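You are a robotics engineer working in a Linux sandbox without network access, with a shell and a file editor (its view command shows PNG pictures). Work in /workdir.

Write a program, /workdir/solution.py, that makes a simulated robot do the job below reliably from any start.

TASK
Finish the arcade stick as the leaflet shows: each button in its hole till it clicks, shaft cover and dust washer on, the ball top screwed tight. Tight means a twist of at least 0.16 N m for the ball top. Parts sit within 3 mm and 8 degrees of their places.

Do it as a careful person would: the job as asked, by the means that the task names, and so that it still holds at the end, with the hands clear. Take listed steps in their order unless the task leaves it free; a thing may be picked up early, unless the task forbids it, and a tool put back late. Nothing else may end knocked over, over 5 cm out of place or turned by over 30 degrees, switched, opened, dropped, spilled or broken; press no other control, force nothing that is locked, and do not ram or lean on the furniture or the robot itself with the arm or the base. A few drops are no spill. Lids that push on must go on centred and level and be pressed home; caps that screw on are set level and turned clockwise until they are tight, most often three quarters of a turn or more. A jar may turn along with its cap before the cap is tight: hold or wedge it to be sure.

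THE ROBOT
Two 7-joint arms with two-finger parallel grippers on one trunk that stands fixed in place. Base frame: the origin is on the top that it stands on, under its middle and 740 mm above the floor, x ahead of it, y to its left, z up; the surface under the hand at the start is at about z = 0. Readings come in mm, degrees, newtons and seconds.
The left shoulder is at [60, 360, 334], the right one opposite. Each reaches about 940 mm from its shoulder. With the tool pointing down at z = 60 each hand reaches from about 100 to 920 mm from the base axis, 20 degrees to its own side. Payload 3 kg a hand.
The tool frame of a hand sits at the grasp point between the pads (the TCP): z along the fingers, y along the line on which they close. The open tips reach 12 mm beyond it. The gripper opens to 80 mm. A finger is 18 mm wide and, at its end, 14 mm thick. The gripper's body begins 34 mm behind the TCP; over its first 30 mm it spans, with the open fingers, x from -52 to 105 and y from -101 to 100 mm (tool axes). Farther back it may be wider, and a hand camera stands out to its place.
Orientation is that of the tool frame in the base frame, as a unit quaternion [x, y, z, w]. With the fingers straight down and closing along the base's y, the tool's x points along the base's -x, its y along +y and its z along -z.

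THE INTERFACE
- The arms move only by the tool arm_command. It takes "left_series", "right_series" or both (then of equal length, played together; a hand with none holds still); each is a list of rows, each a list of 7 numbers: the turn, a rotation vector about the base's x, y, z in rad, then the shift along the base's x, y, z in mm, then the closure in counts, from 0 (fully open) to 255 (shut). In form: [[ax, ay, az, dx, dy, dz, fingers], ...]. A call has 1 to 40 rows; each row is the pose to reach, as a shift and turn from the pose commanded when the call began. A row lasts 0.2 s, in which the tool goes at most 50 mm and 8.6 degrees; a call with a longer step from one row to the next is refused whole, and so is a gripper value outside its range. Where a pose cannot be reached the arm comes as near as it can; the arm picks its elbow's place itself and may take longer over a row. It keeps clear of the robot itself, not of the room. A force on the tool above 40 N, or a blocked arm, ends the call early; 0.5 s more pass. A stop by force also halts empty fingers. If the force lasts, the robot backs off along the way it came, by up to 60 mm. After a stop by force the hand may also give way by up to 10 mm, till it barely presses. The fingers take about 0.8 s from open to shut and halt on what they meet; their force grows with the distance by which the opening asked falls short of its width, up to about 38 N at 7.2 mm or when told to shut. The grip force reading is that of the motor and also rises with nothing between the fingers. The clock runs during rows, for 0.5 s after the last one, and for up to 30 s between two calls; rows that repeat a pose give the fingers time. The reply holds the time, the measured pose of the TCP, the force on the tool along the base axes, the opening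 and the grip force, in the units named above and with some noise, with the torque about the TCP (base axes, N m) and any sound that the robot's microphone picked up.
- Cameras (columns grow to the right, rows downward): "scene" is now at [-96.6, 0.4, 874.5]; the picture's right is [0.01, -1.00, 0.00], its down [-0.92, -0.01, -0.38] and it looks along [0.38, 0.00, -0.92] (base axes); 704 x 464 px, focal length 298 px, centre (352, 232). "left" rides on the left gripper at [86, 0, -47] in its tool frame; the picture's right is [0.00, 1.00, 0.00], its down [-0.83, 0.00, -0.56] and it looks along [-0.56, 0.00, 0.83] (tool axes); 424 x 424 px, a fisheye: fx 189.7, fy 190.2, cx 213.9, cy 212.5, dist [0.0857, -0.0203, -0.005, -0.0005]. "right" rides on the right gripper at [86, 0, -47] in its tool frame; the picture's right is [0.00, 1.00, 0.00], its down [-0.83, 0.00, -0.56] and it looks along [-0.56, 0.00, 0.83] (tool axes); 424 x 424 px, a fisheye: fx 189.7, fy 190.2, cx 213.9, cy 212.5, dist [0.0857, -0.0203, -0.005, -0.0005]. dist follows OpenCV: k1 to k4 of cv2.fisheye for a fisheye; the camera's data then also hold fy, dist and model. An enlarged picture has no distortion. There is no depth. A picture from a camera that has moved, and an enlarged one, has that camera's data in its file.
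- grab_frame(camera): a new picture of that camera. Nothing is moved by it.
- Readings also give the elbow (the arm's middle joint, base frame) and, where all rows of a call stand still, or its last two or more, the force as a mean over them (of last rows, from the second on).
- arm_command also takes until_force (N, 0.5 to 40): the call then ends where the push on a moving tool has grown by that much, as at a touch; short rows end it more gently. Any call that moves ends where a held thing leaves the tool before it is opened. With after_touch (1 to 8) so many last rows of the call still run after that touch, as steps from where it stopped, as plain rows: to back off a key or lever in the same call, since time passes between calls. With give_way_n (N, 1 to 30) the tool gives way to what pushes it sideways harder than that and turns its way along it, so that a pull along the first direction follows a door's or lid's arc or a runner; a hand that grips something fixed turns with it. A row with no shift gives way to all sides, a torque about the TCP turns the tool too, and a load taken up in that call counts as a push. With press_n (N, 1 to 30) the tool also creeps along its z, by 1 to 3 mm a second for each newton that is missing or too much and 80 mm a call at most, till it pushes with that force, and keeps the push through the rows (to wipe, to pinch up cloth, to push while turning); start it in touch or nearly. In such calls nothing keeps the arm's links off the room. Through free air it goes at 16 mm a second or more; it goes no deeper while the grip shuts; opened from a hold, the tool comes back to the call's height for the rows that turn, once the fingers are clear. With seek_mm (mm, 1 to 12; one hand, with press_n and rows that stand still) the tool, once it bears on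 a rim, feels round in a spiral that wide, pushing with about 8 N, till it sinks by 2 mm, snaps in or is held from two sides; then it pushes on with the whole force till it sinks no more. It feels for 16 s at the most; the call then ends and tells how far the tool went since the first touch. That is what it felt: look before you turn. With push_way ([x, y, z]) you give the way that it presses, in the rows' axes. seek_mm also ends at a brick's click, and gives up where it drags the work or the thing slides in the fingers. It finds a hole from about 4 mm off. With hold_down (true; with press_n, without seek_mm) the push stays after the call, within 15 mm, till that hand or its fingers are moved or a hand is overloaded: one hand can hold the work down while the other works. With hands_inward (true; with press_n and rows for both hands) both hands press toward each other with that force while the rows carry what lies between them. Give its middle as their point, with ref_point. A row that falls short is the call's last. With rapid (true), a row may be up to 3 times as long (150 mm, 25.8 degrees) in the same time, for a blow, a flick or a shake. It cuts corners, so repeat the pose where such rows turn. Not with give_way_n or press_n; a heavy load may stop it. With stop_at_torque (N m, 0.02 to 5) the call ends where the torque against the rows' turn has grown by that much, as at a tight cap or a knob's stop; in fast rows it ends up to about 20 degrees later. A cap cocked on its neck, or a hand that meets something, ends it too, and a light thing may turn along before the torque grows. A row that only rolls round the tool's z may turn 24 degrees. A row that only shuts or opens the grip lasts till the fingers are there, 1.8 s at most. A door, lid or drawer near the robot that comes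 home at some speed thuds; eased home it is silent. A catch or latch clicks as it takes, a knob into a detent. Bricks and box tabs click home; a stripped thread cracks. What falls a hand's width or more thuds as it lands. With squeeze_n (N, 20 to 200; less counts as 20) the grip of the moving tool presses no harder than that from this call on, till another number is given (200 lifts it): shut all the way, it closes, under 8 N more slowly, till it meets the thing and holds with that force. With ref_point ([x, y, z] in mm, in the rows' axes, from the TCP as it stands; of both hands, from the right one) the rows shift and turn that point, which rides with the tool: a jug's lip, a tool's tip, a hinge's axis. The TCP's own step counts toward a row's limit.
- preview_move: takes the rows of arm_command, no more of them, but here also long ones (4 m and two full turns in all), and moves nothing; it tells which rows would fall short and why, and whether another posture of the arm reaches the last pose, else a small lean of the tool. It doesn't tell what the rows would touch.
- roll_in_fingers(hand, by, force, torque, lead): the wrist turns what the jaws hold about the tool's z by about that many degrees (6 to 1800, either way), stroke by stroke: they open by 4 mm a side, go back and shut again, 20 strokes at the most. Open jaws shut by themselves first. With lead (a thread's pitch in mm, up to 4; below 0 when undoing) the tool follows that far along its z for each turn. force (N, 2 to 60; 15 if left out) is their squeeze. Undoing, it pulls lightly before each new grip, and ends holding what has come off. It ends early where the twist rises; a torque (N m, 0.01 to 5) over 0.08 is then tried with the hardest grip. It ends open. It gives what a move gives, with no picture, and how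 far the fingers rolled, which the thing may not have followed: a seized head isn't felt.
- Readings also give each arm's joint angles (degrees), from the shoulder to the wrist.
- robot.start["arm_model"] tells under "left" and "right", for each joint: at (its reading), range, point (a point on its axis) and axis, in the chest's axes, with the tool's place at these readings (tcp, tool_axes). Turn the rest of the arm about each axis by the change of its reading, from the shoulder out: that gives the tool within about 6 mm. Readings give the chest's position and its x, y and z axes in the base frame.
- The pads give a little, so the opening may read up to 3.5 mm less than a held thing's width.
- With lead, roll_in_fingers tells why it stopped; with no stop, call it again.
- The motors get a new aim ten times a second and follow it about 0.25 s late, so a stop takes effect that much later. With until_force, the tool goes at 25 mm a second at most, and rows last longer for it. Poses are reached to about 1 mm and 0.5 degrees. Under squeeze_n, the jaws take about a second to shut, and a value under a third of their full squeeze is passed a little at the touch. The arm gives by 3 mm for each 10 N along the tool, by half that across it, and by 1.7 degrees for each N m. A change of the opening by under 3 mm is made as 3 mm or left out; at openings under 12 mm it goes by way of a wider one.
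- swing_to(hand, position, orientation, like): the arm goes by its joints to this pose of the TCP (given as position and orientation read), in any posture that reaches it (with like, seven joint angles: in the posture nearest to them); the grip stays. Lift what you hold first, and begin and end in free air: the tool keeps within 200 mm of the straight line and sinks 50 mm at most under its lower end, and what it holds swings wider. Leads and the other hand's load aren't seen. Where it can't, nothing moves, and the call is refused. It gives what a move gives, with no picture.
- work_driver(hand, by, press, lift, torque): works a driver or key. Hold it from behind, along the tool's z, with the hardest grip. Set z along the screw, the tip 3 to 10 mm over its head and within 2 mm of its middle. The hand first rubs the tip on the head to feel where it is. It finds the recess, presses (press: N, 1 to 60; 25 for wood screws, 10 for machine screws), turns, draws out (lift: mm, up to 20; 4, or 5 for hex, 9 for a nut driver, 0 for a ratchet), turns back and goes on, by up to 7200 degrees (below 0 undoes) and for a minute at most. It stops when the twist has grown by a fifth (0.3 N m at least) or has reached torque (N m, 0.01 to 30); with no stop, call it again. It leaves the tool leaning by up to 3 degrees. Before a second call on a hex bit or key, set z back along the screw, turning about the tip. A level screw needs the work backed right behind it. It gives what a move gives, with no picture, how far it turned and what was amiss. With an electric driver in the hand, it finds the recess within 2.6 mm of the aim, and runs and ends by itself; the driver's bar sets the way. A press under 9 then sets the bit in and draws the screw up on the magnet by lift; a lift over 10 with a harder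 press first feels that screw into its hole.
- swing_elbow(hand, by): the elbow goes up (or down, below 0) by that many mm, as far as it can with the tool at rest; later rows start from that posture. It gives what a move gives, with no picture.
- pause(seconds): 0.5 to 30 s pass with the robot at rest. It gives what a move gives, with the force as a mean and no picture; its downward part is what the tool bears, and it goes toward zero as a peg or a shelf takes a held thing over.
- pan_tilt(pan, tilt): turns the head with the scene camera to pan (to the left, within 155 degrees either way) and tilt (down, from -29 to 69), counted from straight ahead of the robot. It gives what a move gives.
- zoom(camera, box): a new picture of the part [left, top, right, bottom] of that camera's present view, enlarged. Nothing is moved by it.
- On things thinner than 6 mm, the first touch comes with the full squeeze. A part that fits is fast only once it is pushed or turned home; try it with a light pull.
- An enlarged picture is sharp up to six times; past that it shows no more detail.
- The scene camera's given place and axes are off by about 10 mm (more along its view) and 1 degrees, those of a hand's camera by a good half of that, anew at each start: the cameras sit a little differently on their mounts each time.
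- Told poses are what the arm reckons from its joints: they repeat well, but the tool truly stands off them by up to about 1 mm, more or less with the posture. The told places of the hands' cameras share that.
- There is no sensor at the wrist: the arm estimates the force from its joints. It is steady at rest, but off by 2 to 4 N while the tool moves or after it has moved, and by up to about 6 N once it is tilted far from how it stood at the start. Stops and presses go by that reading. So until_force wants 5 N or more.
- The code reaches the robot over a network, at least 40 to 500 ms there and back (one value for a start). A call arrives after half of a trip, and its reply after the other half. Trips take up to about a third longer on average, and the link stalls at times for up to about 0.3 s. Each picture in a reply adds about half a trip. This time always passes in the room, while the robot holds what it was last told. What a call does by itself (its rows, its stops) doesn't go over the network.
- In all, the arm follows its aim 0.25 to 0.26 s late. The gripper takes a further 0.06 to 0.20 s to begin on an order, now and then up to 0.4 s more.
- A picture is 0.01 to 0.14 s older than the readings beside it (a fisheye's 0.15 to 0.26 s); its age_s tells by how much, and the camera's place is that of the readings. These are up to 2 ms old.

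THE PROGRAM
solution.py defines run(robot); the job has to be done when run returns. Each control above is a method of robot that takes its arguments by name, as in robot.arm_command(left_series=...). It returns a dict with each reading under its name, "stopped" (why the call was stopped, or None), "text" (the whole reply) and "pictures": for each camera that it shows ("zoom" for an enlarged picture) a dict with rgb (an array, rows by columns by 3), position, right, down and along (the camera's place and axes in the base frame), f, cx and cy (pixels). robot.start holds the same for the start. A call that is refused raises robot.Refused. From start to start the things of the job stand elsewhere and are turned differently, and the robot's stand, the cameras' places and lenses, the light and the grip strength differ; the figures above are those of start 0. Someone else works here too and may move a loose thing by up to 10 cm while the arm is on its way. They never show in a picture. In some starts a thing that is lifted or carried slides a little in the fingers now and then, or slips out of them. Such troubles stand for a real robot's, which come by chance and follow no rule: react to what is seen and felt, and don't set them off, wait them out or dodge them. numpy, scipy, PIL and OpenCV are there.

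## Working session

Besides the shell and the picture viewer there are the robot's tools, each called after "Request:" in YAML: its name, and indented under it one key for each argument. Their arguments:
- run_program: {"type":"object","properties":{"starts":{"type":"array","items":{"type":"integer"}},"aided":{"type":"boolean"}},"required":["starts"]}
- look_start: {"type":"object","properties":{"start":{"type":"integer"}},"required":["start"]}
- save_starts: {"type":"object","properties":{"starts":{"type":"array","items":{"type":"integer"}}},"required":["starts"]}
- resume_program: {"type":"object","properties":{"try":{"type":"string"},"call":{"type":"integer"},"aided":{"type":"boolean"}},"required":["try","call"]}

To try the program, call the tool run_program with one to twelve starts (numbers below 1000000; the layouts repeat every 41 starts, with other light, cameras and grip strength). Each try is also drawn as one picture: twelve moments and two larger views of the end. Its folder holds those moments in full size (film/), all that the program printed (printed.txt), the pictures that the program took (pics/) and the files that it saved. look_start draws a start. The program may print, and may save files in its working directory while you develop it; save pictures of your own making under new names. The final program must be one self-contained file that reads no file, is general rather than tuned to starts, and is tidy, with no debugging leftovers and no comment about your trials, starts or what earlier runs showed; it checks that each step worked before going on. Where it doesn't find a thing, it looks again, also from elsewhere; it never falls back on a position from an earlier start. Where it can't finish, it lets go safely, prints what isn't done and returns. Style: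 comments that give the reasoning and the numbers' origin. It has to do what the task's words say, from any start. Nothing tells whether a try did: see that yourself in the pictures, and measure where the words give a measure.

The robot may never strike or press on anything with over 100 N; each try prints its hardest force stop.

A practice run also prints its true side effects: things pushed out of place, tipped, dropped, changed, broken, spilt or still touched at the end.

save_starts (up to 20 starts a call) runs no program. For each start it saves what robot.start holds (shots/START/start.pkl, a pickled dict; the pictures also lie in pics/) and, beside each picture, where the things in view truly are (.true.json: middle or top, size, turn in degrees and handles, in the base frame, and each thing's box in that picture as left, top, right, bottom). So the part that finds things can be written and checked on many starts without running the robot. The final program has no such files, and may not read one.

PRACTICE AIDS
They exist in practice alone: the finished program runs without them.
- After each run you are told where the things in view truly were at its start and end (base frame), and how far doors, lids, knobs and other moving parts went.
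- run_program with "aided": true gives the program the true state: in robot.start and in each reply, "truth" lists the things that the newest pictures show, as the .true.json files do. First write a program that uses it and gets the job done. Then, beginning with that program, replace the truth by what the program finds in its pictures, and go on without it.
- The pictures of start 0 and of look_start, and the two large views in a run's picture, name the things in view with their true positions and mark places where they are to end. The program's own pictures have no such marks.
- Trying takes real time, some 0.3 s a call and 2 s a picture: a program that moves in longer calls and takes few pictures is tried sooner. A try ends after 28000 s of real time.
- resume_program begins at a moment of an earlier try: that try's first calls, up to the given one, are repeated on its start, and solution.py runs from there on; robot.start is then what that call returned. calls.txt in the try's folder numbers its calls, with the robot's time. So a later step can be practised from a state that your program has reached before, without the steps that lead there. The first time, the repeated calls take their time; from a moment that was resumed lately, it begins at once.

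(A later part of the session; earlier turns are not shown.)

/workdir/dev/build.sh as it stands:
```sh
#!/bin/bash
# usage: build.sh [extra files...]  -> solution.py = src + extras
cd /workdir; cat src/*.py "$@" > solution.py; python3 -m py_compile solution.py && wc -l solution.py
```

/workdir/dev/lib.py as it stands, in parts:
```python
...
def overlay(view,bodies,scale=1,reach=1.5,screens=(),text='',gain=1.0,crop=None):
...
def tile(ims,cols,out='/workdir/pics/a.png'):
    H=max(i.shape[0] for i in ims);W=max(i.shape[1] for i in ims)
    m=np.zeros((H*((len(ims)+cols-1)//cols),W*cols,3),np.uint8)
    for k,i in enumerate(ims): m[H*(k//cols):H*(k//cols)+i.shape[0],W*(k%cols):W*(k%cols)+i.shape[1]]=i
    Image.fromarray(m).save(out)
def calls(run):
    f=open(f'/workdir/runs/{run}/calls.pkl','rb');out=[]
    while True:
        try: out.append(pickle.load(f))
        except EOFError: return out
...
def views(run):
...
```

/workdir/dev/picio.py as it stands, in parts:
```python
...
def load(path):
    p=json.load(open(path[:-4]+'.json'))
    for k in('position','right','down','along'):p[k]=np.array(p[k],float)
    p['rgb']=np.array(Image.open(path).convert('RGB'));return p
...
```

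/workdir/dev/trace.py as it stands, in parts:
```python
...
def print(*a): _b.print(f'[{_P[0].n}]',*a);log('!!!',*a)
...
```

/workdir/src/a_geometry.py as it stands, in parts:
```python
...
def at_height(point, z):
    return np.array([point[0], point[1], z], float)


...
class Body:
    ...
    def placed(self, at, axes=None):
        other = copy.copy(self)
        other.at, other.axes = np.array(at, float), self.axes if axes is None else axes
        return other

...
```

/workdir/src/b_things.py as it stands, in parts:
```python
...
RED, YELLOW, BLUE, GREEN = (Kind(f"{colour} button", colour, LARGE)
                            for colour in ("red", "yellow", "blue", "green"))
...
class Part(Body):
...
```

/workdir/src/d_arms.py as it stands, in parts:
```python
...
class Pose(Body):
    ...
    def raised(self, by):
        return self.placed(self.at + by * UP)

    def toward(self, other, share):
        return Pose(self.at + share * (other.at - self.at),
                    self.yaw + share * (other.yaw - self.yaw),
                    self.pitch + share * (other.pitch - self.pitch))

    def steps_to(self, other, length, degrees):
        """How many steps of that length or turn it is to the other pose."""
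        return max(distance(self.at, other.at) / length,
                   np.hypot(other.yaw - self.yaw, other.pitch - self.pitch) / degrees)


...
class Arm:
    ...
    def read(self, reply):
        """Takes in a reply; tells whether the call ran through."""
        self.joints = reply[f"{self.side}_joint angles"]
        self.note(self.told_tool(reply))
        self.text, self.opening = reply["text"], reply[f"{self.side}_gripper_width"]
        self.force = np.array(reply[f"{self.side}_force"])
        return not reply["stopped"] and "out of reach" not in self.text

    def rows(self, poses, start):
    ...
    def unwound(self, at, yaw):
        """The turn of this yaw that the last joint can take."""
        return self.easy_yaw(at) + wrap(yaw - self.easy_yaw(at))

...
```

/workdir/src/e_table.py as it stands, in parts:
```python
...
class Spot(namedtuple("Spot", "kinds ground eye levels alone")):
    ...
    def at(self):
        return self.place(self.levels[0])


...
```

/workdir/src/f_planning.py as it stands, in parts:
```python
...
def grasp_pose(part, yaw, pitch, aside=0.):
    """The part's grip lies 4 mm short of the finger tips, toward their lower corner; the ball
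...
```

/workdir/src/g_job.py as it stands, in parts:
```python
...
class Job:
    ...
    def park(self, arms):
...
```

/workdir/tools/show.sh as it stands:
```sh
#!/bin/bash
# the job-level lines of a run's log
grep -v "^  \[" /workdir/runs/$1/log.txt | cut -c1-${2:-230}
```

Request:
run_program:
  starts: [0,4,11,12]
  aided: true

```text
start 0: the program ran to its end; ended at 663 s after 330 calls; force stops 2, the hardest at 40 N; side effects: none; picture: runs/017_start0/film.png
truly, at the start (base frame, mm): arcade stick case middle [320.0, -15.0, 45.0], turned -90.0 degrees; shaft cover middle [296.0, 224.0, 14.0], turned -127.0 degrees; dust washer middle [387.0, 227.0, 23.0], turned -93.0 degrees; large blue button middle [421.0, -183.0, 14.0], turned 77.0 degrees; large yellow button middle [450.0, -5.0, 14.0], turned -53.0 degrees; large red button middle [310.0, -309.0, 14.0], turned 80.0 degrees; large green button middle [100.0, -134.0, 14.0], turned -18.0 degrees; large red button middle [170.0, 7.0, 14.0], turned 39.0 degrees; large blue button middle [254.0, -249.0, 14.0], turned 54.0 degrees; small orange button middle [84.0, 91.0, 14.0], turned 175.0 degrees; ball top middle [170.0, 98.0, 16.0], turned 23.0 degrees; arcade stick leaflet middle [597.0, -45.0, 133.0], turned -87.0 degrees; hard drive middle [408.0, 317.0, 54.0], turned -90.0 degrees; hard drive middle [408.0, 355.0, 54.0], turned -90.0 degrees; hard drive middle [408.0, 393.0, 54.0], turned -90.0 degrees; hard drive middle [408.0, 431.0, 54.0], turned -90.0 degrees
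truly, at the end (base frame, mm): arcade stick case middle [320.0, -15.0, 45.0], turned -90.0 degrees; shaft cover middle [296.0, 224.0, 14.0], turned -127.0 degrees; dust washer middle [387.0, 227.0, 23.0], turned -93.0 degrees; large blue button middle [332.0, -27.0, 47.0], turned 108.0 degrees; large yellow button middle [344.0, -64.0, 47.0], turned -61.0 degrees; large red button middle [305.0, -62.0, 47.0], turned 79.0 degrees; large green button middle [293.0, -23.0, 47.0], turned -19.0 degrees; large red button middle [342.0, -101.0, 47.0], turned 38.0 degrees; large blue button middle [303.0, -101.0, 47.0], turned 55.0 degrees; small orange button middle [378.0, 7.0, 47.0], turned 130.0 degrees; ball top middle [170.0, 98.0, 16.0], turned 23.0 degrees; server frame middle [320.0, 635.0, 25.0], turned -90.0 degrees; drive spacer middle [465.0, 635.0, 10.0], turned -90.0 degrees; hard drive middle [408.0, 431.0, 54.0], turned -90.0 degrees; game server leaflet middle [619.0, 635.0, 133.0], turned -90.0 degrees; thumb nut middle [334.0, 431.0, 26.0], turned -90.0 degrees
[74] Setback: no yellow button is at [451.  -5.]
[165] Setback: no red button is at [170.  97.]
[265] Setback: the case is not where it was
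[278] Setback: the orange button is not at its seat
[288] Setback: no free way in reach
[296] Setback: no free way in reach
[304] Setback: no free way in reach
[312] Setback: no free way in reach
[320] Setback: no free way in reach
[328] Setback: no free way in reach
[330] Not done: orange button, shaft cover, dust washer, ball top

start 4: the program ran to its end; ended at 467 s after 322 calls; force stops 3, the hardest at 40 N; side effects: none; picture: runs/017_start4/film.png
truly, at the start (base frame, mm): arcade stick case middle [171.0, -14.0, 45.0], turned 79.0 degrees; dust washer middle [345.0, 297.0, 23.0], turned -88.0 degrees; large blue button middle [324.0, 131.0, 14.0], turned 76.0 degrees; large yellow button middle [325.0, 50.0, 14.0], turned 10.0 degrees; large red button middle [322.0, -109.0, 14.0], turned 110.0 degrees; large green button middle [135.0, -224.0, 14.0], turned 160.0 degrees; large red button middle [464.0, -148.0, 14.0], turned -22.0 degrees; large blue button middle [318.0, -185.0, 14.0], turned -20.0 degrees; small orange button middle [433.0, 193.0, 14.0], turned 9.0 degrees; ball top middle [426.0, 65.0, 16.0], turned 87.0 degrees; arcade stick leaflet middle [583.0, 116.0, 133.0], turned -91.0 degrees; hard drive middle [408.0, 367.0, 54.0], turned -90.0 degrees; hard drive middle [408.0, 405.0, 54.0], turned -90.0 degrees; hard drive middle [408.0, 443.0, 54.0], turned -90.0 degrees; peg board middle [368.0, 276.0, 13.0], turned -88.0 degrees; hard drive middle [408.0, 481.0, 54.0], turned -90.0 degrees
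truly, at the end (base frame, mm): arcade stick case middle [171.0, -14.0, 45.0], turned 79.0 degrees; shaft cover middle [169.0, 202.0, 14.0], turned 120.0 degrees; dust washer middle [345.0, 297.0, 23.0], turned -88.0 degrees; large blue button middle [161.0, 0.0, 47.0], turned 122.0 degrees; large yellow button middle [157.0, 39.0, 47.0], turned -129.0 degrees; large red button middle [194.0, 30.0, 47.0], turned 96.0 degrees; large green button middle [135.0, -224.0, 14.0], turned 160.0 degrees; large red button middle [166.0, 75.0, 47.0], turned -22.0 degrees; large blue button middle [204.0, 67.0, 47.0], turned -20.0 degrees; small orange button middle [433.0, 193.0, 14.0], turned 9.0 degrees; ball top middle [426.0, 65.0, 16.0], turned 87.0 degrees; server frame middle [320.0, 685.0, 25.0], turned -90.0 degrees; hard drive middle [408.0, 481.0, 54.0], turned -90.0 degrees; thumb nut middle [334.0, 481.0, 26.0], turned -90.0 degrees; drive spacer middle [465.0, 685.0, 10.0], turned -90.0 degrees; hard drive middle [408.0, 443.0, 54.0], turned -90.0 degrees
[200] Setback: no free way in reach
[215] Setback: no free way in reach
[230] Setback: no free way in reach
[245] Setback: no free way in reach
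[260] Setback: no free way in reach
[275] Setback: no free way in reach
[290] Setback: no free way in reach
[305] Setback: no free way in reach
[320] Setback: no free way in reach
[322] Not done: green button, orange button, shaft cover, dust washer, ball top

start 11: the program ran to its end; ended at 869 s after 399 calls; force stops 3, the hardest at 40 N; side effects: none; picture: runs/017_start11/film.png
truly, at the start (base frame, mm): arcade stick case middle [312.0, 42.0, 45.0], turned -89.0 degrees; dust washer middle [319.0, 290.0, 23.0], turned -94.0 degrees; large blue button middle [155.0, -21.0, 14.0], turned -171.0 degrees; large yellow button middle [166.0, 197.0, 14.0], turned 122.0 degrees; large red button middle [444.0, -293.0, 14.0], turned -83.0 degrees; large green button middle [400.0, -207.0, 14.0], turned -131.0 degrees; large red button middle [231.0, -192.0, 14.0], turned -178.0 degrees; large blue button middle [167.0, -156.0, 14.0], turned -104.0 degrees; small orange button middle [463.0, -70.0, 14.0], turned 118.0 degrees; ball top middle [444.0, 105.0, 16.0], turned -143.0 degrees; hard drive middle [408.0, 367.0, 54.0], turned -90.0 degrees; hard drive middle [408.0, 405.0, 54.0], turned -90.0 degrees; hard drive middle [408.0, 443.0, 54.0], turned -90.0 degrees; hard drive middle [408.0, 481.0, 54.0], turned -90.0 degrees; arcade stick leaflet middle [604.0, -12.0, 133.0], turned -89.0 degrees; antenna middle [334.0, 361.0, 47.0], turned -90.0 degrees
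truly, at the end (base frame, mm): arcade stick case middle [312.0, 42.0, 45.0], turned -89.0 degrees; shaft cover middle [304.0, 120.0, 66.0], turned 170.0 degrees; dust washer middle [304.0, 120.0, 53.0], turned -94.0 degrees; large blue button middle [324.0, 30.0, 47.0], turned -166.0 degrees; large yellow button middle [337.0, -7.0, 47.0], turned 119.0 degrees; large red button middle [335.0, -44.0, 47.0], turned -83.0 degrees; large green button middle [285.0, 34.0, 47.0], turned -116.0 degrees; large red button middle [298.0, -5.0, 47.0], turned -179.0 degrees; large blue button middle [296.0, -44.0, 47.0], turned -104.0 degrees; small orange button middle [370.0, 65.0, 47.0], turned 119.0 degrees; ball top middle [444.0, 105.0, 16.0], turned -143.0 degrees; server frame middle [320.0, 685.0, 25.0], turned -90.0 degrees; hard drive middle [408.0, 481.0, 54.0], turned -90.0 degrees; thumb nut middle [334.0, 481.0, 26.0], turned -90.0 degrees; drive spacer middle [465.0, 685.0, 10.0], turned -90.0 degrees; hard drive middle [408.0, 443.0, 54.0], turned -90.0 degrees
[180] Setback: no red button is at [444. 105.]
[331] Setback: the case is not where it was
[339] Setback: the case is not where it was
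[347] Setback: the case is not where it was
[355] Setback: the case is not where it was
[363] Setback: the case is not where it was
[371] Setback: the case is not where it was
[379] Setback: the case is not where it was
[387] Setback: the case is not where it was
[395] Setback: the case is not where it was
[399] Not done: dust washer, ball top

start 12: the program ran to its end; ended at 256 s after 116 calls; force stops 0; side effects: none; picture: runs/017_start12/film.png
truly, at the start (base frame, mm): arcade stick case middle [356.0, 61.0, 45.0], turned -102.0 degrees; shaft cover middle [240.0, 303.0, 14.0], turned 137.0 degrees; dust washer middle [425.0, 330.0, 23.0], turned -100.0 degrees; large blue button middle [338.0, -187.0, 14.0], turned -84.0 degrees; large yellow button middle [344.0, 324.0, 14.0], turned -70.0 degrees; large red button middle [119.0, -24.0, 14.0], turned -168.0 degrees; large green button middle [189.0, 69.0, 14.0], turned 63.0 degrees; large red button middle [422.0, -161.0, 14.0], turned 95.0 degrees; large blue button middle [154.0, -146.0, 14.0], turned 88.0 degrees; small orange button middle [190.0, 8.0, 14.0], turned 112.0 degrees; ball top middle [164.0, 190.0, 16.0], turned -93.0 degrees; arcade stick leaflet middle [615.0, 88.0, 133.0], turned -91.0 degrees; hard drive middle [408.0, 493.0, 54.0], turned -90.0 degrees; hard drive middle [408.0, 531.0, 54.0], turned -90.0 degrees; hard drive middle [408.0, 455.0, 54.0], turned -90.0 degrees; hard drive middle [408.0, 417.0, 54.0], turned -90.0 degrees
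truly, at the end (base frame, mm): arcade stick case middle [356.0, 61.0, 45.0], turned -102.0 degrees; shaft cover middle [240.0, 303.0, 14.0], turned 137.0 degrees; dust washer middle [425.0, 330.0, 23.0], turned -100.0 degrees; large blue button middle [338.0, -187.0, 14.0], turned -84.0 degrees; large yellow button middle [344.0, 324.0, 14.0], turned -70.0 degrees; large red button middle [119.0, -24.0, 14.0], turned -168.0 degrees; large green button middle [189.0, 69.0, 14.0], turned 63.0 degrees; large red button middle [422.0, -161.0, 14.0], turned 95.0 degrees; large blue button middle [154.0, -146.0, 14.0], turned 88.0 degrees; small orange button middle [190.0, 8.0, 14.0], turned 112.0 degrees; ball top middle [164.0, 190.0, 16.0], turned -93.0 degrees; hard drive middle [408.0, 531.0, 54.0], turned -90.0 degrees; thumb nut middle [334.0, 531.0, 26.0], turned -90.0 degrees; hard drive middle [408.0, 493.0, 54.0], turned -90.0 degrees; server frame middle [320.0, 735.0, 25.0], turned -90.0 degrees; large heat sink middle [272.0, 519.0, 35.0], turned -90.0 degrees
[24] Setback: the views of the case disagree
[35] Setback: the views of the case disagree
[46] Setback: the views of the case disagree
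[57] Setback: the views of the case disagree
[68] Setback: the views of the case disagree
[79] Setback: the views of the case disagree
[90] Setback: the views of the case disagree
[101] Setback: the views of the case disagree
[112] Setback: the views of the case disagree
[116] Not done: red button, yellow button, blue button, blue button, red button, green button, orange button, shaft cover, dust washer, ball top
```

```bash
cd /workdir; grep -h "limit at" runs/017_*/log.txt | cut -c1-110; echo; tools/show.sh 017_start12 | head -12; echo; tools/show.sh 017_start0 200| grep -B5 "!!!" | grep -v SURVEY | head -34; echo; grep -A12 "STEP 5" runs/017_start4/log.txt | head -14 | cut -c1-200; tools/show.sh 017_start11 200 | grep -A14 "STEP 7" | grep -v SURVEY;  tools/show.sh 017_start11 200 | grep -A9 "STEP 8" | grep -v SURVEY | head -10
```

```text
  [61] 120.3s arm r 3 {'press_n': 8, 'seek_mm': 4, 'push_way': [0, 0, -1]} at [341.6, -101.2, 65.0] f [-2.5, 0
  [66] 129.4s arm r 15 {'until_force': 20} at [342.1, -101.8, 73.1] f [-1.5, 0.4, 1.9] tz 0.02 w 0.3 right joi
  [61] 135.5s arm r 3 {'press_n': 8, 'seek_mm': 4, 'push_way': [0, 0, -1]} at [335.2, -44.3, 64.5] f [0.0, 1.3
  [66] 145.7s arm r 14 {'until_force': 20} at [333.7, -44.2, 73.2] f [-2.0, 1.1, -1.0] tz 0.03 w 0.0 right joi
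  [105] 213.9s arm r 14 {'until_force': 20} at [336.1, -7.3, 73.1] f [0.0, 0.3, 1.4] tz -0.02 w 0.0 right join
  [86] 201.0s arm l 14 {'until_force': 20} at [156.9, 38.2, 73.3] f [0.4, -1.0, 1.1] tz -0.02 w 0.0 left joint
  [107] 243.2s arm r 9 {'until_force': 7} at [161.6, 0.7, 80.1] f [0.6, 0.3, 1.8] tz 0.19 w 31.5 right joints 
  [117] 261.4s arm r 14 {'until_force': 20} at [159.8, 0.5, 73.5] f [-0.8, 2.1, 0.9] tz -0.01 w 0.8 right join

SURVEY red(99,-16) red(141,202) red(170,18) red(404,-151) yel(319,337) gre(169,80) blu(135,-140) blu(320,-179) sha(217,317) dus(401,345) sha(462,477) board [401.   343.91  -0.  ]
CALIB [-0.4  -5.77  8.14] [-0.11  0.18  0.13] [359.47  69.05  52.5 ] -101.81 [0.8] [([356.0, 61.0, 45.0], -102.0)]
CALIB [ 0.51  1.62 13.85] [-0.19  0.04 -0.2 ] [355.46  60.83  52.5 ] -101.66 [0.78, 0.85] [([356.0, 61.0, 45.0], -102.0)]
CALIB [ 0.8   1.35 14.01] [-0.26 -0.   -0.09] [355.5   60.65  52.5 ] -101.81 [0.78, 0.85, 0.9] [([356.0, 61.0, 45.0], -102.0)]
CALIB [ 0.83  1.29 14.  ] [-0.28  0.01 -0.11] [355.53  60.59  52.5 ] -101.77 [0.78, 0.84, 0.9, 0.85] [([356.0, 61.0, 45.0], -102.0)]
SURVEY red(99,-16) red(141,201) red(170,18) red(403,-151) yel(319,337) gre(169,80) blu(135,-140) blu(320,-179) sha(217,317) dus(401,345) sha(462,477) board [400.97 343.83  -0.  ]
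CALIB [-0.73  3.45 -5.22] [-0.03  0.36  0.28] [356.24  73.31  52.5 ] -101.58 [0.83] [([356.0, 61.0, 45.0], -102.0)]
CALIB [ 0.44 -3.49 -6.12] [-0.45  0.23  0.32] [354.46  68.02  52.5 ] -101.72 [0.79, 0.18] [([356.0, 61.0, 45.0], -102.0)]
!!! Setback: the views of the case disagree
SURVEY red(99,-16) red(141,202) red(170,18) red(404,-151) yel(319,337) gre(169,80) blu(135,-140) blu(320,-179) sha(217,317) dus(401,345) sha(462,477) board [401.   343.88  -0.  ]
CALIB [-0.72  3.65 -5.55] [-0.04  0.37  0.29] [355.95  73.42  52.5 ] -101.56 [0.84] [([356.0, 61.0, 45.0], -102.0)]
CALIB [ 1.97  0.7  -4.57] [-0.35  0.07  0.05] [354.34  72.46  52.5 ] -101.49 [0.8, 0.23] [([356.0, 61.0, 45.0], -102.0)]

SEATED red button 0.05 off [-0.51 -0.73 -0.4 ] true tilt 0
=== STEP 1 yellow button
CHOOSE right [450.36  -4.65  30.22] yaw 0 pitch -6.0 cost 8.1 best 8.1 way [400, 400, 135, 135, 90]
EXAMINE yellow button spot off [-9.42 71.35  0.5 ] true tilt 0 | found yellow button [462.08  -4.65  15.93] tilt 84.7 off [ 2.08 71.35  1.93] true tilt 0 [('yel', 0, 0.15)]
!!! Setback: no yellow button is at [451.  -5.]
--
SEATED blue button -0.36 off [-0.53  0.02 -0.4 ] true tilt 0
=== STEP 4 red button
CHOOSE right [169.74  97.26  30.2 ] yaw 15 pitch 0.0 cost 4.1 best 4.1 way [400, 400, 135, 135, 90]
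EXAMINE red button spot off [-172.26  198.26  -32.5 ] true tilt 0 | found ball top [170.95  97.91  15.28] tilt 0.0 off [ 0.95 -0.09 -0.72] true tilt 0 [('red', 0, 0.37), ('bal', 0, 0.83), ('ora', 0, 0
!!! Setback: no red button is at [170.  97.]
--
EXAMINE orange button spot off [ 1.6  -1.38  0.5 ] true tilt 0 | found orange button [ 359.75 -235.89   14.22] tilt 0.9 off [-0.25  0.11  0.22] true tilt 0 [('red', 0, 0.19), ('bal', 0, 0.18), ('ora',
CHOOSE left [ 359.63 -235.94   29.92] yaw 0 pitch 0.0 cost 1.4 best 1.4 way [135, 135, 89]
CHOOSE left [378.27   7.05  75.74] yaw 0 pitch 1.0 cost 2.6 best 2.6 way [135, 135, 104]
HELD [ 0.25 -0.37 15.8 ] axis [ 0.04 -0.01 -1.  ] support 0.86 off [ 0.36 -0.19 -0.7 ] true tilt 1
CASE [319.69 -14.87  52.5 ] -89.94 moved [ 0.13  0.17 -0.  ] support 0.79
!!! Setback: the case is not where it was
--
CHOOSE left [377.67   7.19 106.6 ] yaw -93 pitch 0.0 cost 0.0 best 0.0 way [400, 400, 135, 135, 106]
CASE [319.69 -15.1   52.5 ] -89.94 moved [ 0.   -0.23  0.  ] support 0.79
SEATED orange button -0.73 off [-0.33 -0.04 -0.4 ] true tilt 0
CASE [321.12 -16.74  52.5 ] -89.94 moved [ 1.43 -1.64  0.  ] support 0.53
!!! Setback: the orange button is not at its seat
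=== STEP 6 orange button
CHOOSE left [369.8    7.12  82.7 ] yaw 15 pitch 0.0 cost 3.0 best 3.0 way [400, 400, 142, 142, 142]
EXAMINE orange button spot off [-8.2   0.12 20.  ] true tilt 0 | found orange button [377.46   5.18  49.43] tilt 85.4 off [-0.54 -1.82  2.43] true tilt 0 [('red', 52.5, 0.22), ('red', 36.5, 0.4), ('ba
!!! Setback: no free way in reach
=== STEP 6 orange button
CHOOSE left [369.81   7.12  82.7 ] yaw 15 pitch 0.0 cost 3.0 best 3.0 way [400, 400, 142, 142, 142]
EXAMINE orange button spot off [-8.19  0.12 20.  ] true tilt 0 | found orange button [377.71   5.24  49.41] tilt 85.2 off [-0.29 -1.76  2.41] true tilt 0 [('red', 52.5, 0.23), ('red', 36.5, 0.4), ('ba
!!! Setback: no free way in reach
=== STEP 6 orange button
CHOOSE left [369.81   7.12  82.7 ] yaw 15 pitch 0.0 cost 3.0 best 3.0 way [400, 400, 142, 142, 142]

=== STEP 5 green button
  [186] preview l every row is in reach
  [187] 407.0s arm l 38  at [329.7, 660.4, 399.6] f [1.1, -0.2, 0.0] tz -0.03 w 0.0 left joints allow a turn about the tool's z of: [240.0, -140.0]
  [188] zoom {'camera': 'scene'}
SURVEY red(427,64) red(434,191) gre(134,-225) sha(171,202) dus(346,296) sha(489,405) board [345.7  295.29  -0.  ]
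  [189] preview l left hand would fall short: row 11, 12 (row 11: the arm would meet the robot's body; short by 25.0 mm and 0.0 degrees; no clear posture reaches the la
  [190] preview l left hand would fall short: row 11, 12 (row 11: the arm would meet the robot's body; short by 24.0 mm and 0.0 degrees; no clear posture reaches the la
  [191] preview l left hand would fall short: row 11, 12 (row 11: the arm would meet the robot's body; short by 25.0 mm and 0.0 degrees; no clear posture reaches the la
  [192] preview l left hand would fall short: row 13, 15 (row 13: the arm would meet the other arm; short by 7.0 mm and 0.0 degrees; no clear posture reaches the last p
  [193] preview l left hand would fall short: row 13, 14, 15 (row 13: the arm would meet the other arm; short by 37.0 mm and 0.0 degrees; no clear posture reaches the l
  [194] preview l left hand would fall short: row 13, 14, 15 (row 13: the arm would meet the other arm; short by 40.0 mm and 0.0 degrees; no clear posture reaches the l
  [195] preview l left hand would fall short: row 7, 8 (row 7: the arm would meet the other arm; short by 31.0 mm and 0.0 degrees; no clear posture reaches the last pos
  [196] preview l left hand would fall short: row 6, 7, 8 (row 6: the arm would meet the other arm; short by 37.0 mm and 0.0 degrees; no clear posture reaches the last 
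--
=== STEP 7 shaft cover
CHOOSE right [104.91 237.18  27.93] yaw 120 pitch -30.0 cost 48.8 best 48.8 way [399, 399, 200, 200, 87]
EXAMINE shaft cover spot off [-0.8  -0.61 -0.5 ] true tilt 0 | found shaft cover [104.42 239.02  13.28] tilt 0.4 off [-0.58  0.02 -0.72] true tilt 0 [('sha', 0, 0.74)]
CHOOSE right [105.08 237.82  27.71] yaw 120 pitch -30.0 cost 42.9 best 42.9 way [135, 135, 87]
CHOOSE right [ 392.36 -181.75   28.06] yaw 105 pitch -30.4 cost 4.2 best 4.2 way [135, 135, 135, 135, 58]
=== STEP 7 shaft cover
CHOOSE right [ 390.39 -180.21   27.5 ] yaw -15 pitch 0.0 cost 2.5 best 2.5 way [400, 400, 135, 135, 87]
EXAMINE shaft cover spot off [-1.61 -0.21 -0.5 ] true tilt 0 | found shaft cover [ 391.33 -180.11   13.22] tilt 0.4 off [-0.67 -0.11 -0.78] true tilt 0 [('sha', 0, 0.81)]
CHOOSE right [ 391.31 -180.07   27.22] yaw -15 pitch 0.0 cost 0.9 best 0.9 way [135, 135, 87]
CHOOSE right [302.49 119.34  80.22] yaw 0 pitch 0.5 cost 43.0 best 43.0 way [135, 139, 139]
HELD [ 0.36  0.3  14.28] axis [-0.    0.01 -1.  ] support 0.75 off [-0.34 -0.13 -0.18] true tilt 0
CASE [312.24  41.34  52.5 ] -89.09 moved [ 1.05 -0.07 -0.  ] support 0.75
CASE [312.23  41.58  52.5 ] -89.04 moved [-0.    0.24 -0.  ] support 0.8
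SEATED shaft cover -0.4 off [-1.07 -0.56 -0.  ] true tilt 0
=== STEP 8 dust washer
CHOOSE right [317.08 289.35  31.02] yaw 90 pitch -6.0 cost 8.7 best 8.7 way [400, 400, 135, 135, 91]
EXAMINE dust washer spot off [-1.92 -0.44  0.  ] true tilt 0 | found dust washer [318.2  290.07  22.91] tilt 0.3 off [-0.8   0.07 -0.09] true tilt 0 [('dus', 22.0, 0.95), ('dus', 10.0, 0.43), ('dus', 
CHOOSE right [318.2  289.86  30.94] yaw 90 pitch -6.0 cost 3.3 best 3.3 way [135, 135, 90]
=== STEP 8 dust washer
CHOOSE right [317.08 289.35  31.02] yaw 90 pitch -6.0 cost 8.7 best 8.7 way [400, 400, 135, 135, 91]
EXAMINE dust washer spot off [-1.92 -0.44  0.  ] true tilt 0 | found dust washer [318.2  290.07  22.91] tilt 0.3 off [-0.8   0.07 -0.09] true tilt 0 [('dus', 22.0, 0.95), ('dus', 10.0, 0.43), ('dus', 
CHOOSE right [318.2  289.86  30.94] yaw 90 pitch -6.0 cost 3.3 best 3.3 way [135, 135, 90]
CHOOSE right [302.92 120.08  67.32] yaw 90 pitch -5.7 cost 2.3 best 2.3 way [135, 135, 120]
HELD [1.26 0.4  7.8 ] axis [-0.09  0.01 -1.  ] support 0.84 off [-0.91  0.12 -0.39] true tilt 0
CASE [311.96  41.72  52.5 ] -89.18 moved [-0.27  0.14 -0.  ] support 0.82
!!! Setback: the case is not where it was
=== STEP 8 dust washer
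CHOOSE right [302.84 119.6  113.5 ] yaw 108 pitch 0.0 cost 0.0 best 0.0 way [400, 400, 135, 135, 113]
```

```bash
cd /workdir; grep -h "limit at" runs/017_*/log.txt | sed 's/.*\(stopped in row [0-9]*\).*/\1/' | tr '\n' ';'; echo; grep -A19 "^  \[45\]" runs/017_start11/log.txt | cut -c1-125,165-260; grep -A16 "STEP 5" runs/017_start4/log.txt | sed -n 6,17p | cut -c50-200; python3 - <<'E'
exec(open('dev/lib.py').read())
C=calls('017_start4')
for k in range(189,200):
    n,kw,r=C[k]
    if n=='preview_move': print(k,np.array((kw.get('left_series') or kw['right_series'])[-1][:3])*57.3)
ims=[]
for run,n in(('017_start0',265),('017_start0',278),('017_start11',331),('017_start11',339)):
    d=views(run)[n];ims.append(overlay(d['view'],[d['case']]))
tile(ims,4)
E
```

```text
stopped in row 3;stopped in row 13;stopped in row 3;stopped in row 13;stopped in row 12;stopped in row 13;stopped in row 6;stopped in row 11;
  [45] preview r every row is in reach
CHOOSE right [334.99 -44.43  75.56] yaw -15 pitch 1.1 cost 2.1 best 2.1 way [135, 135, 104]
  [46] 109.7s arm r 14  at [335.3, -44.6, 104.2] f [1.3, 0.5, -0.5] tz 0.12 w 31.5 right joints allow a turn about the tool's
  [47] zoom {'camera': 'right'}
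HELD [-0.33  0.29 15.55] axis [ 0.03 -0.   -1.  ] support 0.82 off [-0.57 -0.36 -0.35] true tilt 1
CASE [310.34  41.51  52.5 ] -88.96 moved [-1.18  0.22 -0.  ] support 0.86
  [48] 111.8s arm r 4  at [334.1, -44.8, 87.1] f [0.1, 1.1, 0.1] tz -0.12 w 31.5 right joints allow a turn about the tool's z
  [49] 113.2s arm r 3  at [334.1, -44.2, 86.2] f [-0.4, 0.4, -1.1] tz -0.08 w 31.5 right joints allow a turn about the tool's
  [50] 115.6s arm r 9 {'until_force': 7} at [334.8, -44.1, 79.0] f [0.7, 0.8, -0.9] tz 0.02 w 31.5 right joints allow a turn  stopped in row 8 (right hand): the force on the tool changed by as much as was asked; the comma
  [51] 117.6s arm r 6  at [333.0, -45.1, 104.8] f [-1.0, 0.4, -1.7] tz 0.06 w 31.5 right joints allow a turn about the tool's
  [52] zoom {'camera': 'right'}
HELD [-0.65  0.36 16.09] axis [ 0.03 -0.   -1.  ] support 0.82 off [ 0.15  0.2  -1.31] true tilt 2
CASE [310.35  41.42  52.5 ] -88.89 moved [ 0.01 -0.08 -0.  ] support 0.85
  [53] 119.7s arm r 4  at [333.1, -43.9, 87.0] f [-0.1, 0.3, 0.6] tz 0.12 w 31.5 right joints allow a turn about the tool's z
  [54] 121.1s arm r 3  at [334.4, -44.8, 86.9] f [-0.1, 0.1, 0.5] tz 0.07 w 31.5 right joints allow a turn about the tool's z
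  [55] 123.9s arm r 9 {'until_force': 7} at [334.7, -44.1, 79.2] f [-0.4, 2.1, 0.0] tz -0.01 w 31.5 right joints allow a turn| stopped in row 9 (right hand): the force on the tool changed by as much as was asked; the comm
  [56] 125.9s arm r 6  at [333.5, -44.2, 104.6] f [0.4, 1.1, -1.4] tz 0.0 w 31.5 right joints allow a turn about the tool's z
  [57] zoom {'camera': 'right'}
HELD [-0.4   0.31 15.8 ] axis [ 0.03 -0.   -1.  ] support 0.82 off [-0.59  0.1  -1.2 ] true tilt 2
CASE [310.04  41.48  52.5 ] -88.85 moved [-0.31  0.05 -0.  ] support 0.86
 11, 12 (row 11: the arm would meet the robot's body; short by 25.0 mm and 0.0 degrees; no clear posture reaches the la
 11, 12 (row 11: the arm would meet the robot's body; short by 24.0 mm and 0.0 degrees; no clear posture reaches the la
 11, 12 (row 11: the arm would meet the robot's body; short by 25.0 mm and 0.0 degrees; no clear posture reaches the la
 13, 15 (row 13: the arm would meet the other arm; short by 7.0 mm and 0.0 degrees; no clear posture reaches the last p
 13, 14, 15 (row 13: the arm would meet the other arm; short by 37.0 mm and 0.0 degrees; no clear posture reaches the l
 13, 14, 15 (row 13: the arm would meet the other arm; short by 40.0 mm and 0.0 degrees; no clear posture reaches the l
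 7, 8 (row 7: the arm would meet the other arm; short by 31.0 mm and 0.0 degrees; no clear posture reaches the last pos
 6, 7, 8 (row 6: the arm would meet the other arm; short by 37.0 mm and 0.0 degrees; no clear posture reaches the last 
 6, 7, 8 (row 6: the arm would meet the other arm; short by 4.0 mm and 0.0 degrees; no clear posture reaches the last p
w 8, 9 (row 8: the arm would meet the robot's body; short by 160.0 mm and 0.0 degrees; no clear posture reaches the las
w 7, 8, 9 (row 7: the arm would meet the robot's body; short by 43.0 mm and 0.0 degrees; no clear posture reaches the l
w 7, 8, 9 (row 7: the arm would meet the robot's body; short by 83.0 mm and 0.0 degrees; no clear posture reaches the l
189 [ -18.24   -5.94 -183.79]
190 [ -18.24   -5.94 -183.79]
191 [ -18.24   -5.94 -183.79]
192 [  37.36  -20.05 -270.85]
193 [  37.36  -20.05 -270.85]
194 [  37.36  -20.05 -270.85]
195 [-3.49 11.58 -4.81]
196 [-3.49 11.58 -4.81]
197 [-3.49 11.58 -4.81]
198 [-16.09  23.19 108.17]
199 [-16.09  23.19 108.17]
```

View /workdir/pics/a.png

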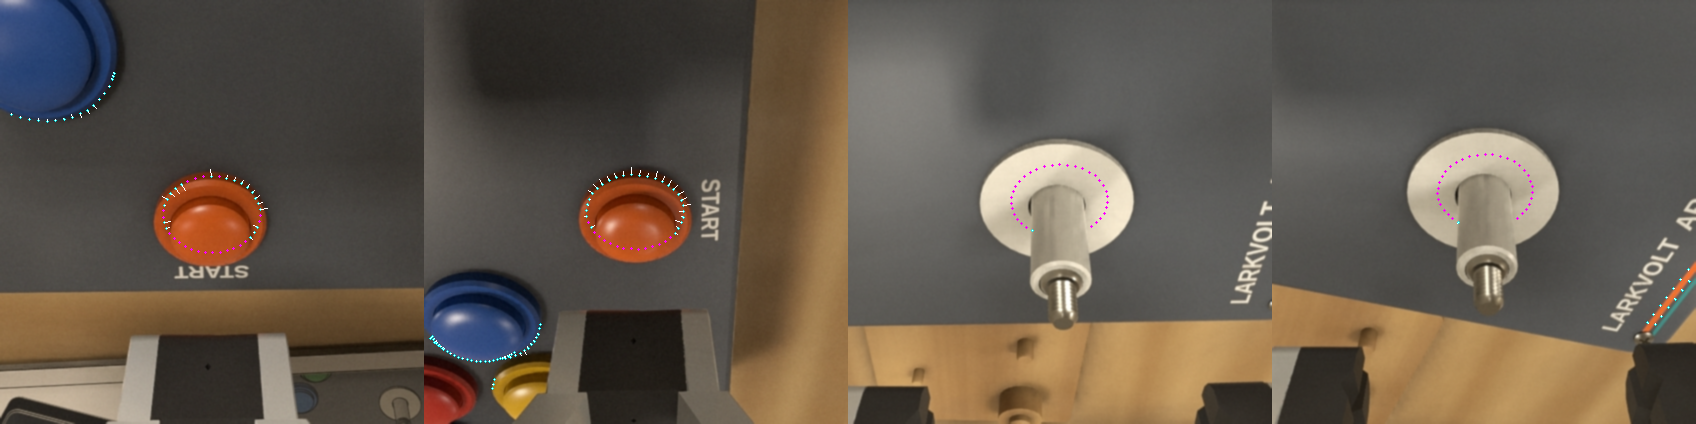

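```bash
cd /workdir; python3 - <<'E'
exec(open('dev/lib.py').read())
for run in('017_start11',):
    C=calls(run);cmd={s:np.array(C[0][2][s+'_position']) for s in('left','right')}
    for k,(n,kw,r) in enumerate(C[:66]):
        if n!='arm_command': continue
        for s in cmd:
            if s+'_series' in kw:
                row=np.array(kw[s+'_series'][-1]);cmd[s]=cmd[s]+row[3:6];m=np.array(r[s+'_position'])
                if k>36: print(k,s[0],len(kw[s+'_series']),'step',row[3:6],'err',m-cmd[s],bool(r['stopped']),r[s+'_force'])
                if r['stopped']: cmd[s]=m
    C=calls('016_start0');cmd={s:np.array(C[0][2][s+'_position']) for s in('left','right')}
    for k,(n,kw,r) in enumerate(C[:57]):
        if n!='arm_command': continue
        for s in cmd:
            if s+'_series' in kw:
                row=np.array(kw[s+'_series'][-1]);cmd[s]=cmd[s]+row[3:6];m=np.array(r[s+'_position'])
                if k>36: print(k,s[0],len(kw[s+'_series']),'step',row[3:6],'err',m-cmd[s],bool(r['stopped']),r[s+'_force'])
E
```

```text
37 r 20 step [ 115.02  367.53 -309.5 ] err [0.12 0.32 0.5 ] False [-0.6, 0.8, -0.8]
40 r 3 step [-2.05 -0.47 -0.8 ] err [-0.03  0.19  0.1 ] False [0.7, 0.8, -0.8]
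41 r 3 step [0.15 0.13 0.4 ] err [-0.18 -0.14  0.6 ] False [0.9, 1.2, -0.6]
42 r 17 step [  0.15   0.33 -60.5 ] err [-0.23 -0.17  0.2 ] False [-0.8, 1.6, 0.3]
43 r 1 step [0. 0. 0.] err [-0.13  0.13  0.4 ] False [-0.2, 1.6, 0.9]
44 r 6 step [ 0.  0. 60.] err [-0.23  0.13  0.2 ] False [-0.8, 1.2, -0.3]
46 r 14 step [-108.11  248.07   15.16] err [ 0.08 -0.04 -0.16] False [1.3, 0.5, -0.5]
48 r 4 step [ -1.3    0.13 -17.65] err [ 0.18 -0.37  0.39] False [0.1, 1.1, 0.1]
49 r 3 step [-0.1   0.33 -0.55] err [ 0.27 -0.1   0.04] False [-0.4, 0.4, -1.1]
50 r 9 step [ -0.1   -0.27 -10.65] err [1.07 0.26 3.49] True [0.7, 0.8, -0.9]
51 r 6 step [-0.8  -0.37 25.55] err [-1.   -0.63  0.25] False [-1.0, 0.4, -1.7]
53 r 4 step [  0.74   0.61 -17.7 ] err [-1.64 -0.05  0.15] False [-0.1, 0.3, 0.6]
54 r 3 step [ 0.64 -0.59  0.1 ] err [-0.98 -0.36 -0.06] False [-0.1, 0.1, 0.5]
55 r 9 step [ -0.66   0.31 -10.8 ] err [-0.02  0.03  3.04] True [-0.4, 2.1, 0.0]
56 r 6 step [-0.96 -0.39 25.9 ] err [-0.24  0.29 -0.5 ] False [0.4, 1.1, -1.4]
58 r 4 step [  0.25  -0.22 -17.8 ] err [0.31 0.   0.2 ] False [-1.1, 1.9, -0.7]
59 r 3 step [-0.55  0.28 -0.7 ] err [-0.24  0.22  0.  ] False [-0.8, 1.3, -0.3]
60 r 9 step [  0.55  -0.22 -10.8 ] err [0.41 0.43 3.4 ] True [0.1, 2.0, 1.4]
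61 r 3 step [0. 0. 0.] err [  0.8  -0.1 -14.7] True [0.0, 1.3, -0.2]
62 r 1 step [0. 0. 0.] err [ 0.  -0.1  0. ] False [0.1, 1.2, -0.1]
63 r 5 step [ 0.  0. 25.] err [ 0.1 -0.4 -0.2] False [0.1, 0.5, -2.0]
64 r 1 step [0. 0. 0.] err [-0.2  0.3 -0.6] False [-0.1, 0.7, -1.2]
65 r 3 step [-1.23 -0.06 -6.7 ] err [-0.17  0.26 -0.4 ] False [0.6, 1.0, 0.3]
39 r 36 step [-157.72  666.16 -309.5 ] err [-0.42 -0.48 -0.  ] False [-4.4, 0.5, 0.8]
42 r 3 step [-0.88  0.88 -0.41] err [ 0.36 -0.47  0.41] False [-3.9, 0.1, -0.7]
43 r 3 step [-0.78 -0.02 -0.41] err [-0.06 -0.25 -0.18] False [-3.3, 0.6, -0.5]
44 r 16 step [  0.42  -0.22 -59.41] err [-0.29 -0.13 -0.17] False [-0.8, 1.2, -0.4]
45 r 1 step [0. 0. 0.] err [-0.19 -0.13 -0.07] False [-0.8, 1.1, -0.1]
46 r 6 step [ 0.  0. 60.] err [-0.09 -0.13  0.43] False [-3.6, 1.0, -0.3]
48 r 13 step [ 171.57 -107.91   14.26] err [0.14 0.08 0.46] False [-0.8, 0.1, -1.3]
50 r 4 step [ -0.34  -0.9  -17.7 ] err [-0.42 -0.12 -0.14] False [-2.8, 1.5, 1.3]
51 r 3 step [0.56 0.2  0.6 ] err [ 0.22 -0.42  0.07] False [-3.2, 1.0, 0.0]
52 r 9 step [ -0.64   0.3  -11.2 ] err [0.77 0.29 0.17] False [-1.4, 3.8, -0.9]
53 r 1 step [0. 0. 0.] err [ 0.37 -0.11 -0.23] False [-1.2, 0.6, -0.2]
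54 r 5 step [ 0.  0. 25.] err [0.17 0.09 0.17] False [-3.4, 0.0, 0.0]
55 r 1 step [0. 0. 0.] err [ 0.17  0.09 -0.03] False [-3.4, 0.0, -0.1]
56 r 7 step [ -0.27  -0.54 -20.9 ] err [ 0.04 -0.37  0.17] False [-2.2, 0.1, -0.5]
```

```bash
cd /workdir; python3 - <<'E'
import pickle
for s in (0,1,2,3): print(pickle.load(open(f'/workdir/shots/{s}/start.pkl','rb'))['left_position'])
E
cat > dev/x2.py <<'E'
def main(job):
    job.park(job.arms);robot=job.robot._r
    k=int(np.argmin([abs(robot.start['left_position'][0]-x)+abs(robot.start['left_position'][1]-y) for x,y in XY]))
    places=[[(135,-224),(61,81)],[(81,-231),(101,-26)],[(147,-263),(222,350)],[(107,251),(187,308)]][k]
    out=[]
    for xy in places:
        arm=job.arms[0] if xy[1]<0 else job.arms[1]
        part=Part(RED,[*xy,14.5])
        for yaw in range(0,360,15):
            for pitch in(-33,-24,-12,0,12,24,36,48,57):
                p=grasp_pose(part,arm.unwound(part.at,yaw),pitch);hi=p.placed(at_height(p.at,200))
                path=[arm.pose.placed([420,*arm.pose.at[1:]]),hi.placed([420,*hi.at[1:]]),hi,p.raised(60),p];poses=[]
                for a,b in zip([arm.pose,*path],path):
                    c=int(a.steps_to(b,400,30))+1;poses+=[a.toward(b,(j+1)/c) for j in range(c)]
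                r=robot.preview_move(**{f'{arm.side}_series':arm.rows(poses,arm.tool)})
                out.append((arm.side,xy,p.at,p.yaw,pitch,len(poses),r['text']))
        _pk.dump(out,open('reach.pkl','wb'))
E
python3 - <<'E'
import pickle
xy=[tuple(pickle.load(open(f'/workdir/shots/{s}/start.pkl','rb'))['left_position'][:2]) for s in (0,1,2,3)]
open('/workdir/dev/x2.py','a').write(f'XY={[tuple(map(float,p)) for p in xy]}\n')
E
dev/build.sh dev/hook.py dev/trace.py dev/x2.py
```

```text
[611.0, 262.2, 351.3]
[608.3, 190.5, 312.0]
[484.9, 335.6, 355.8]
[519.7, 148.0, 343.7]
1528 solution.py
```

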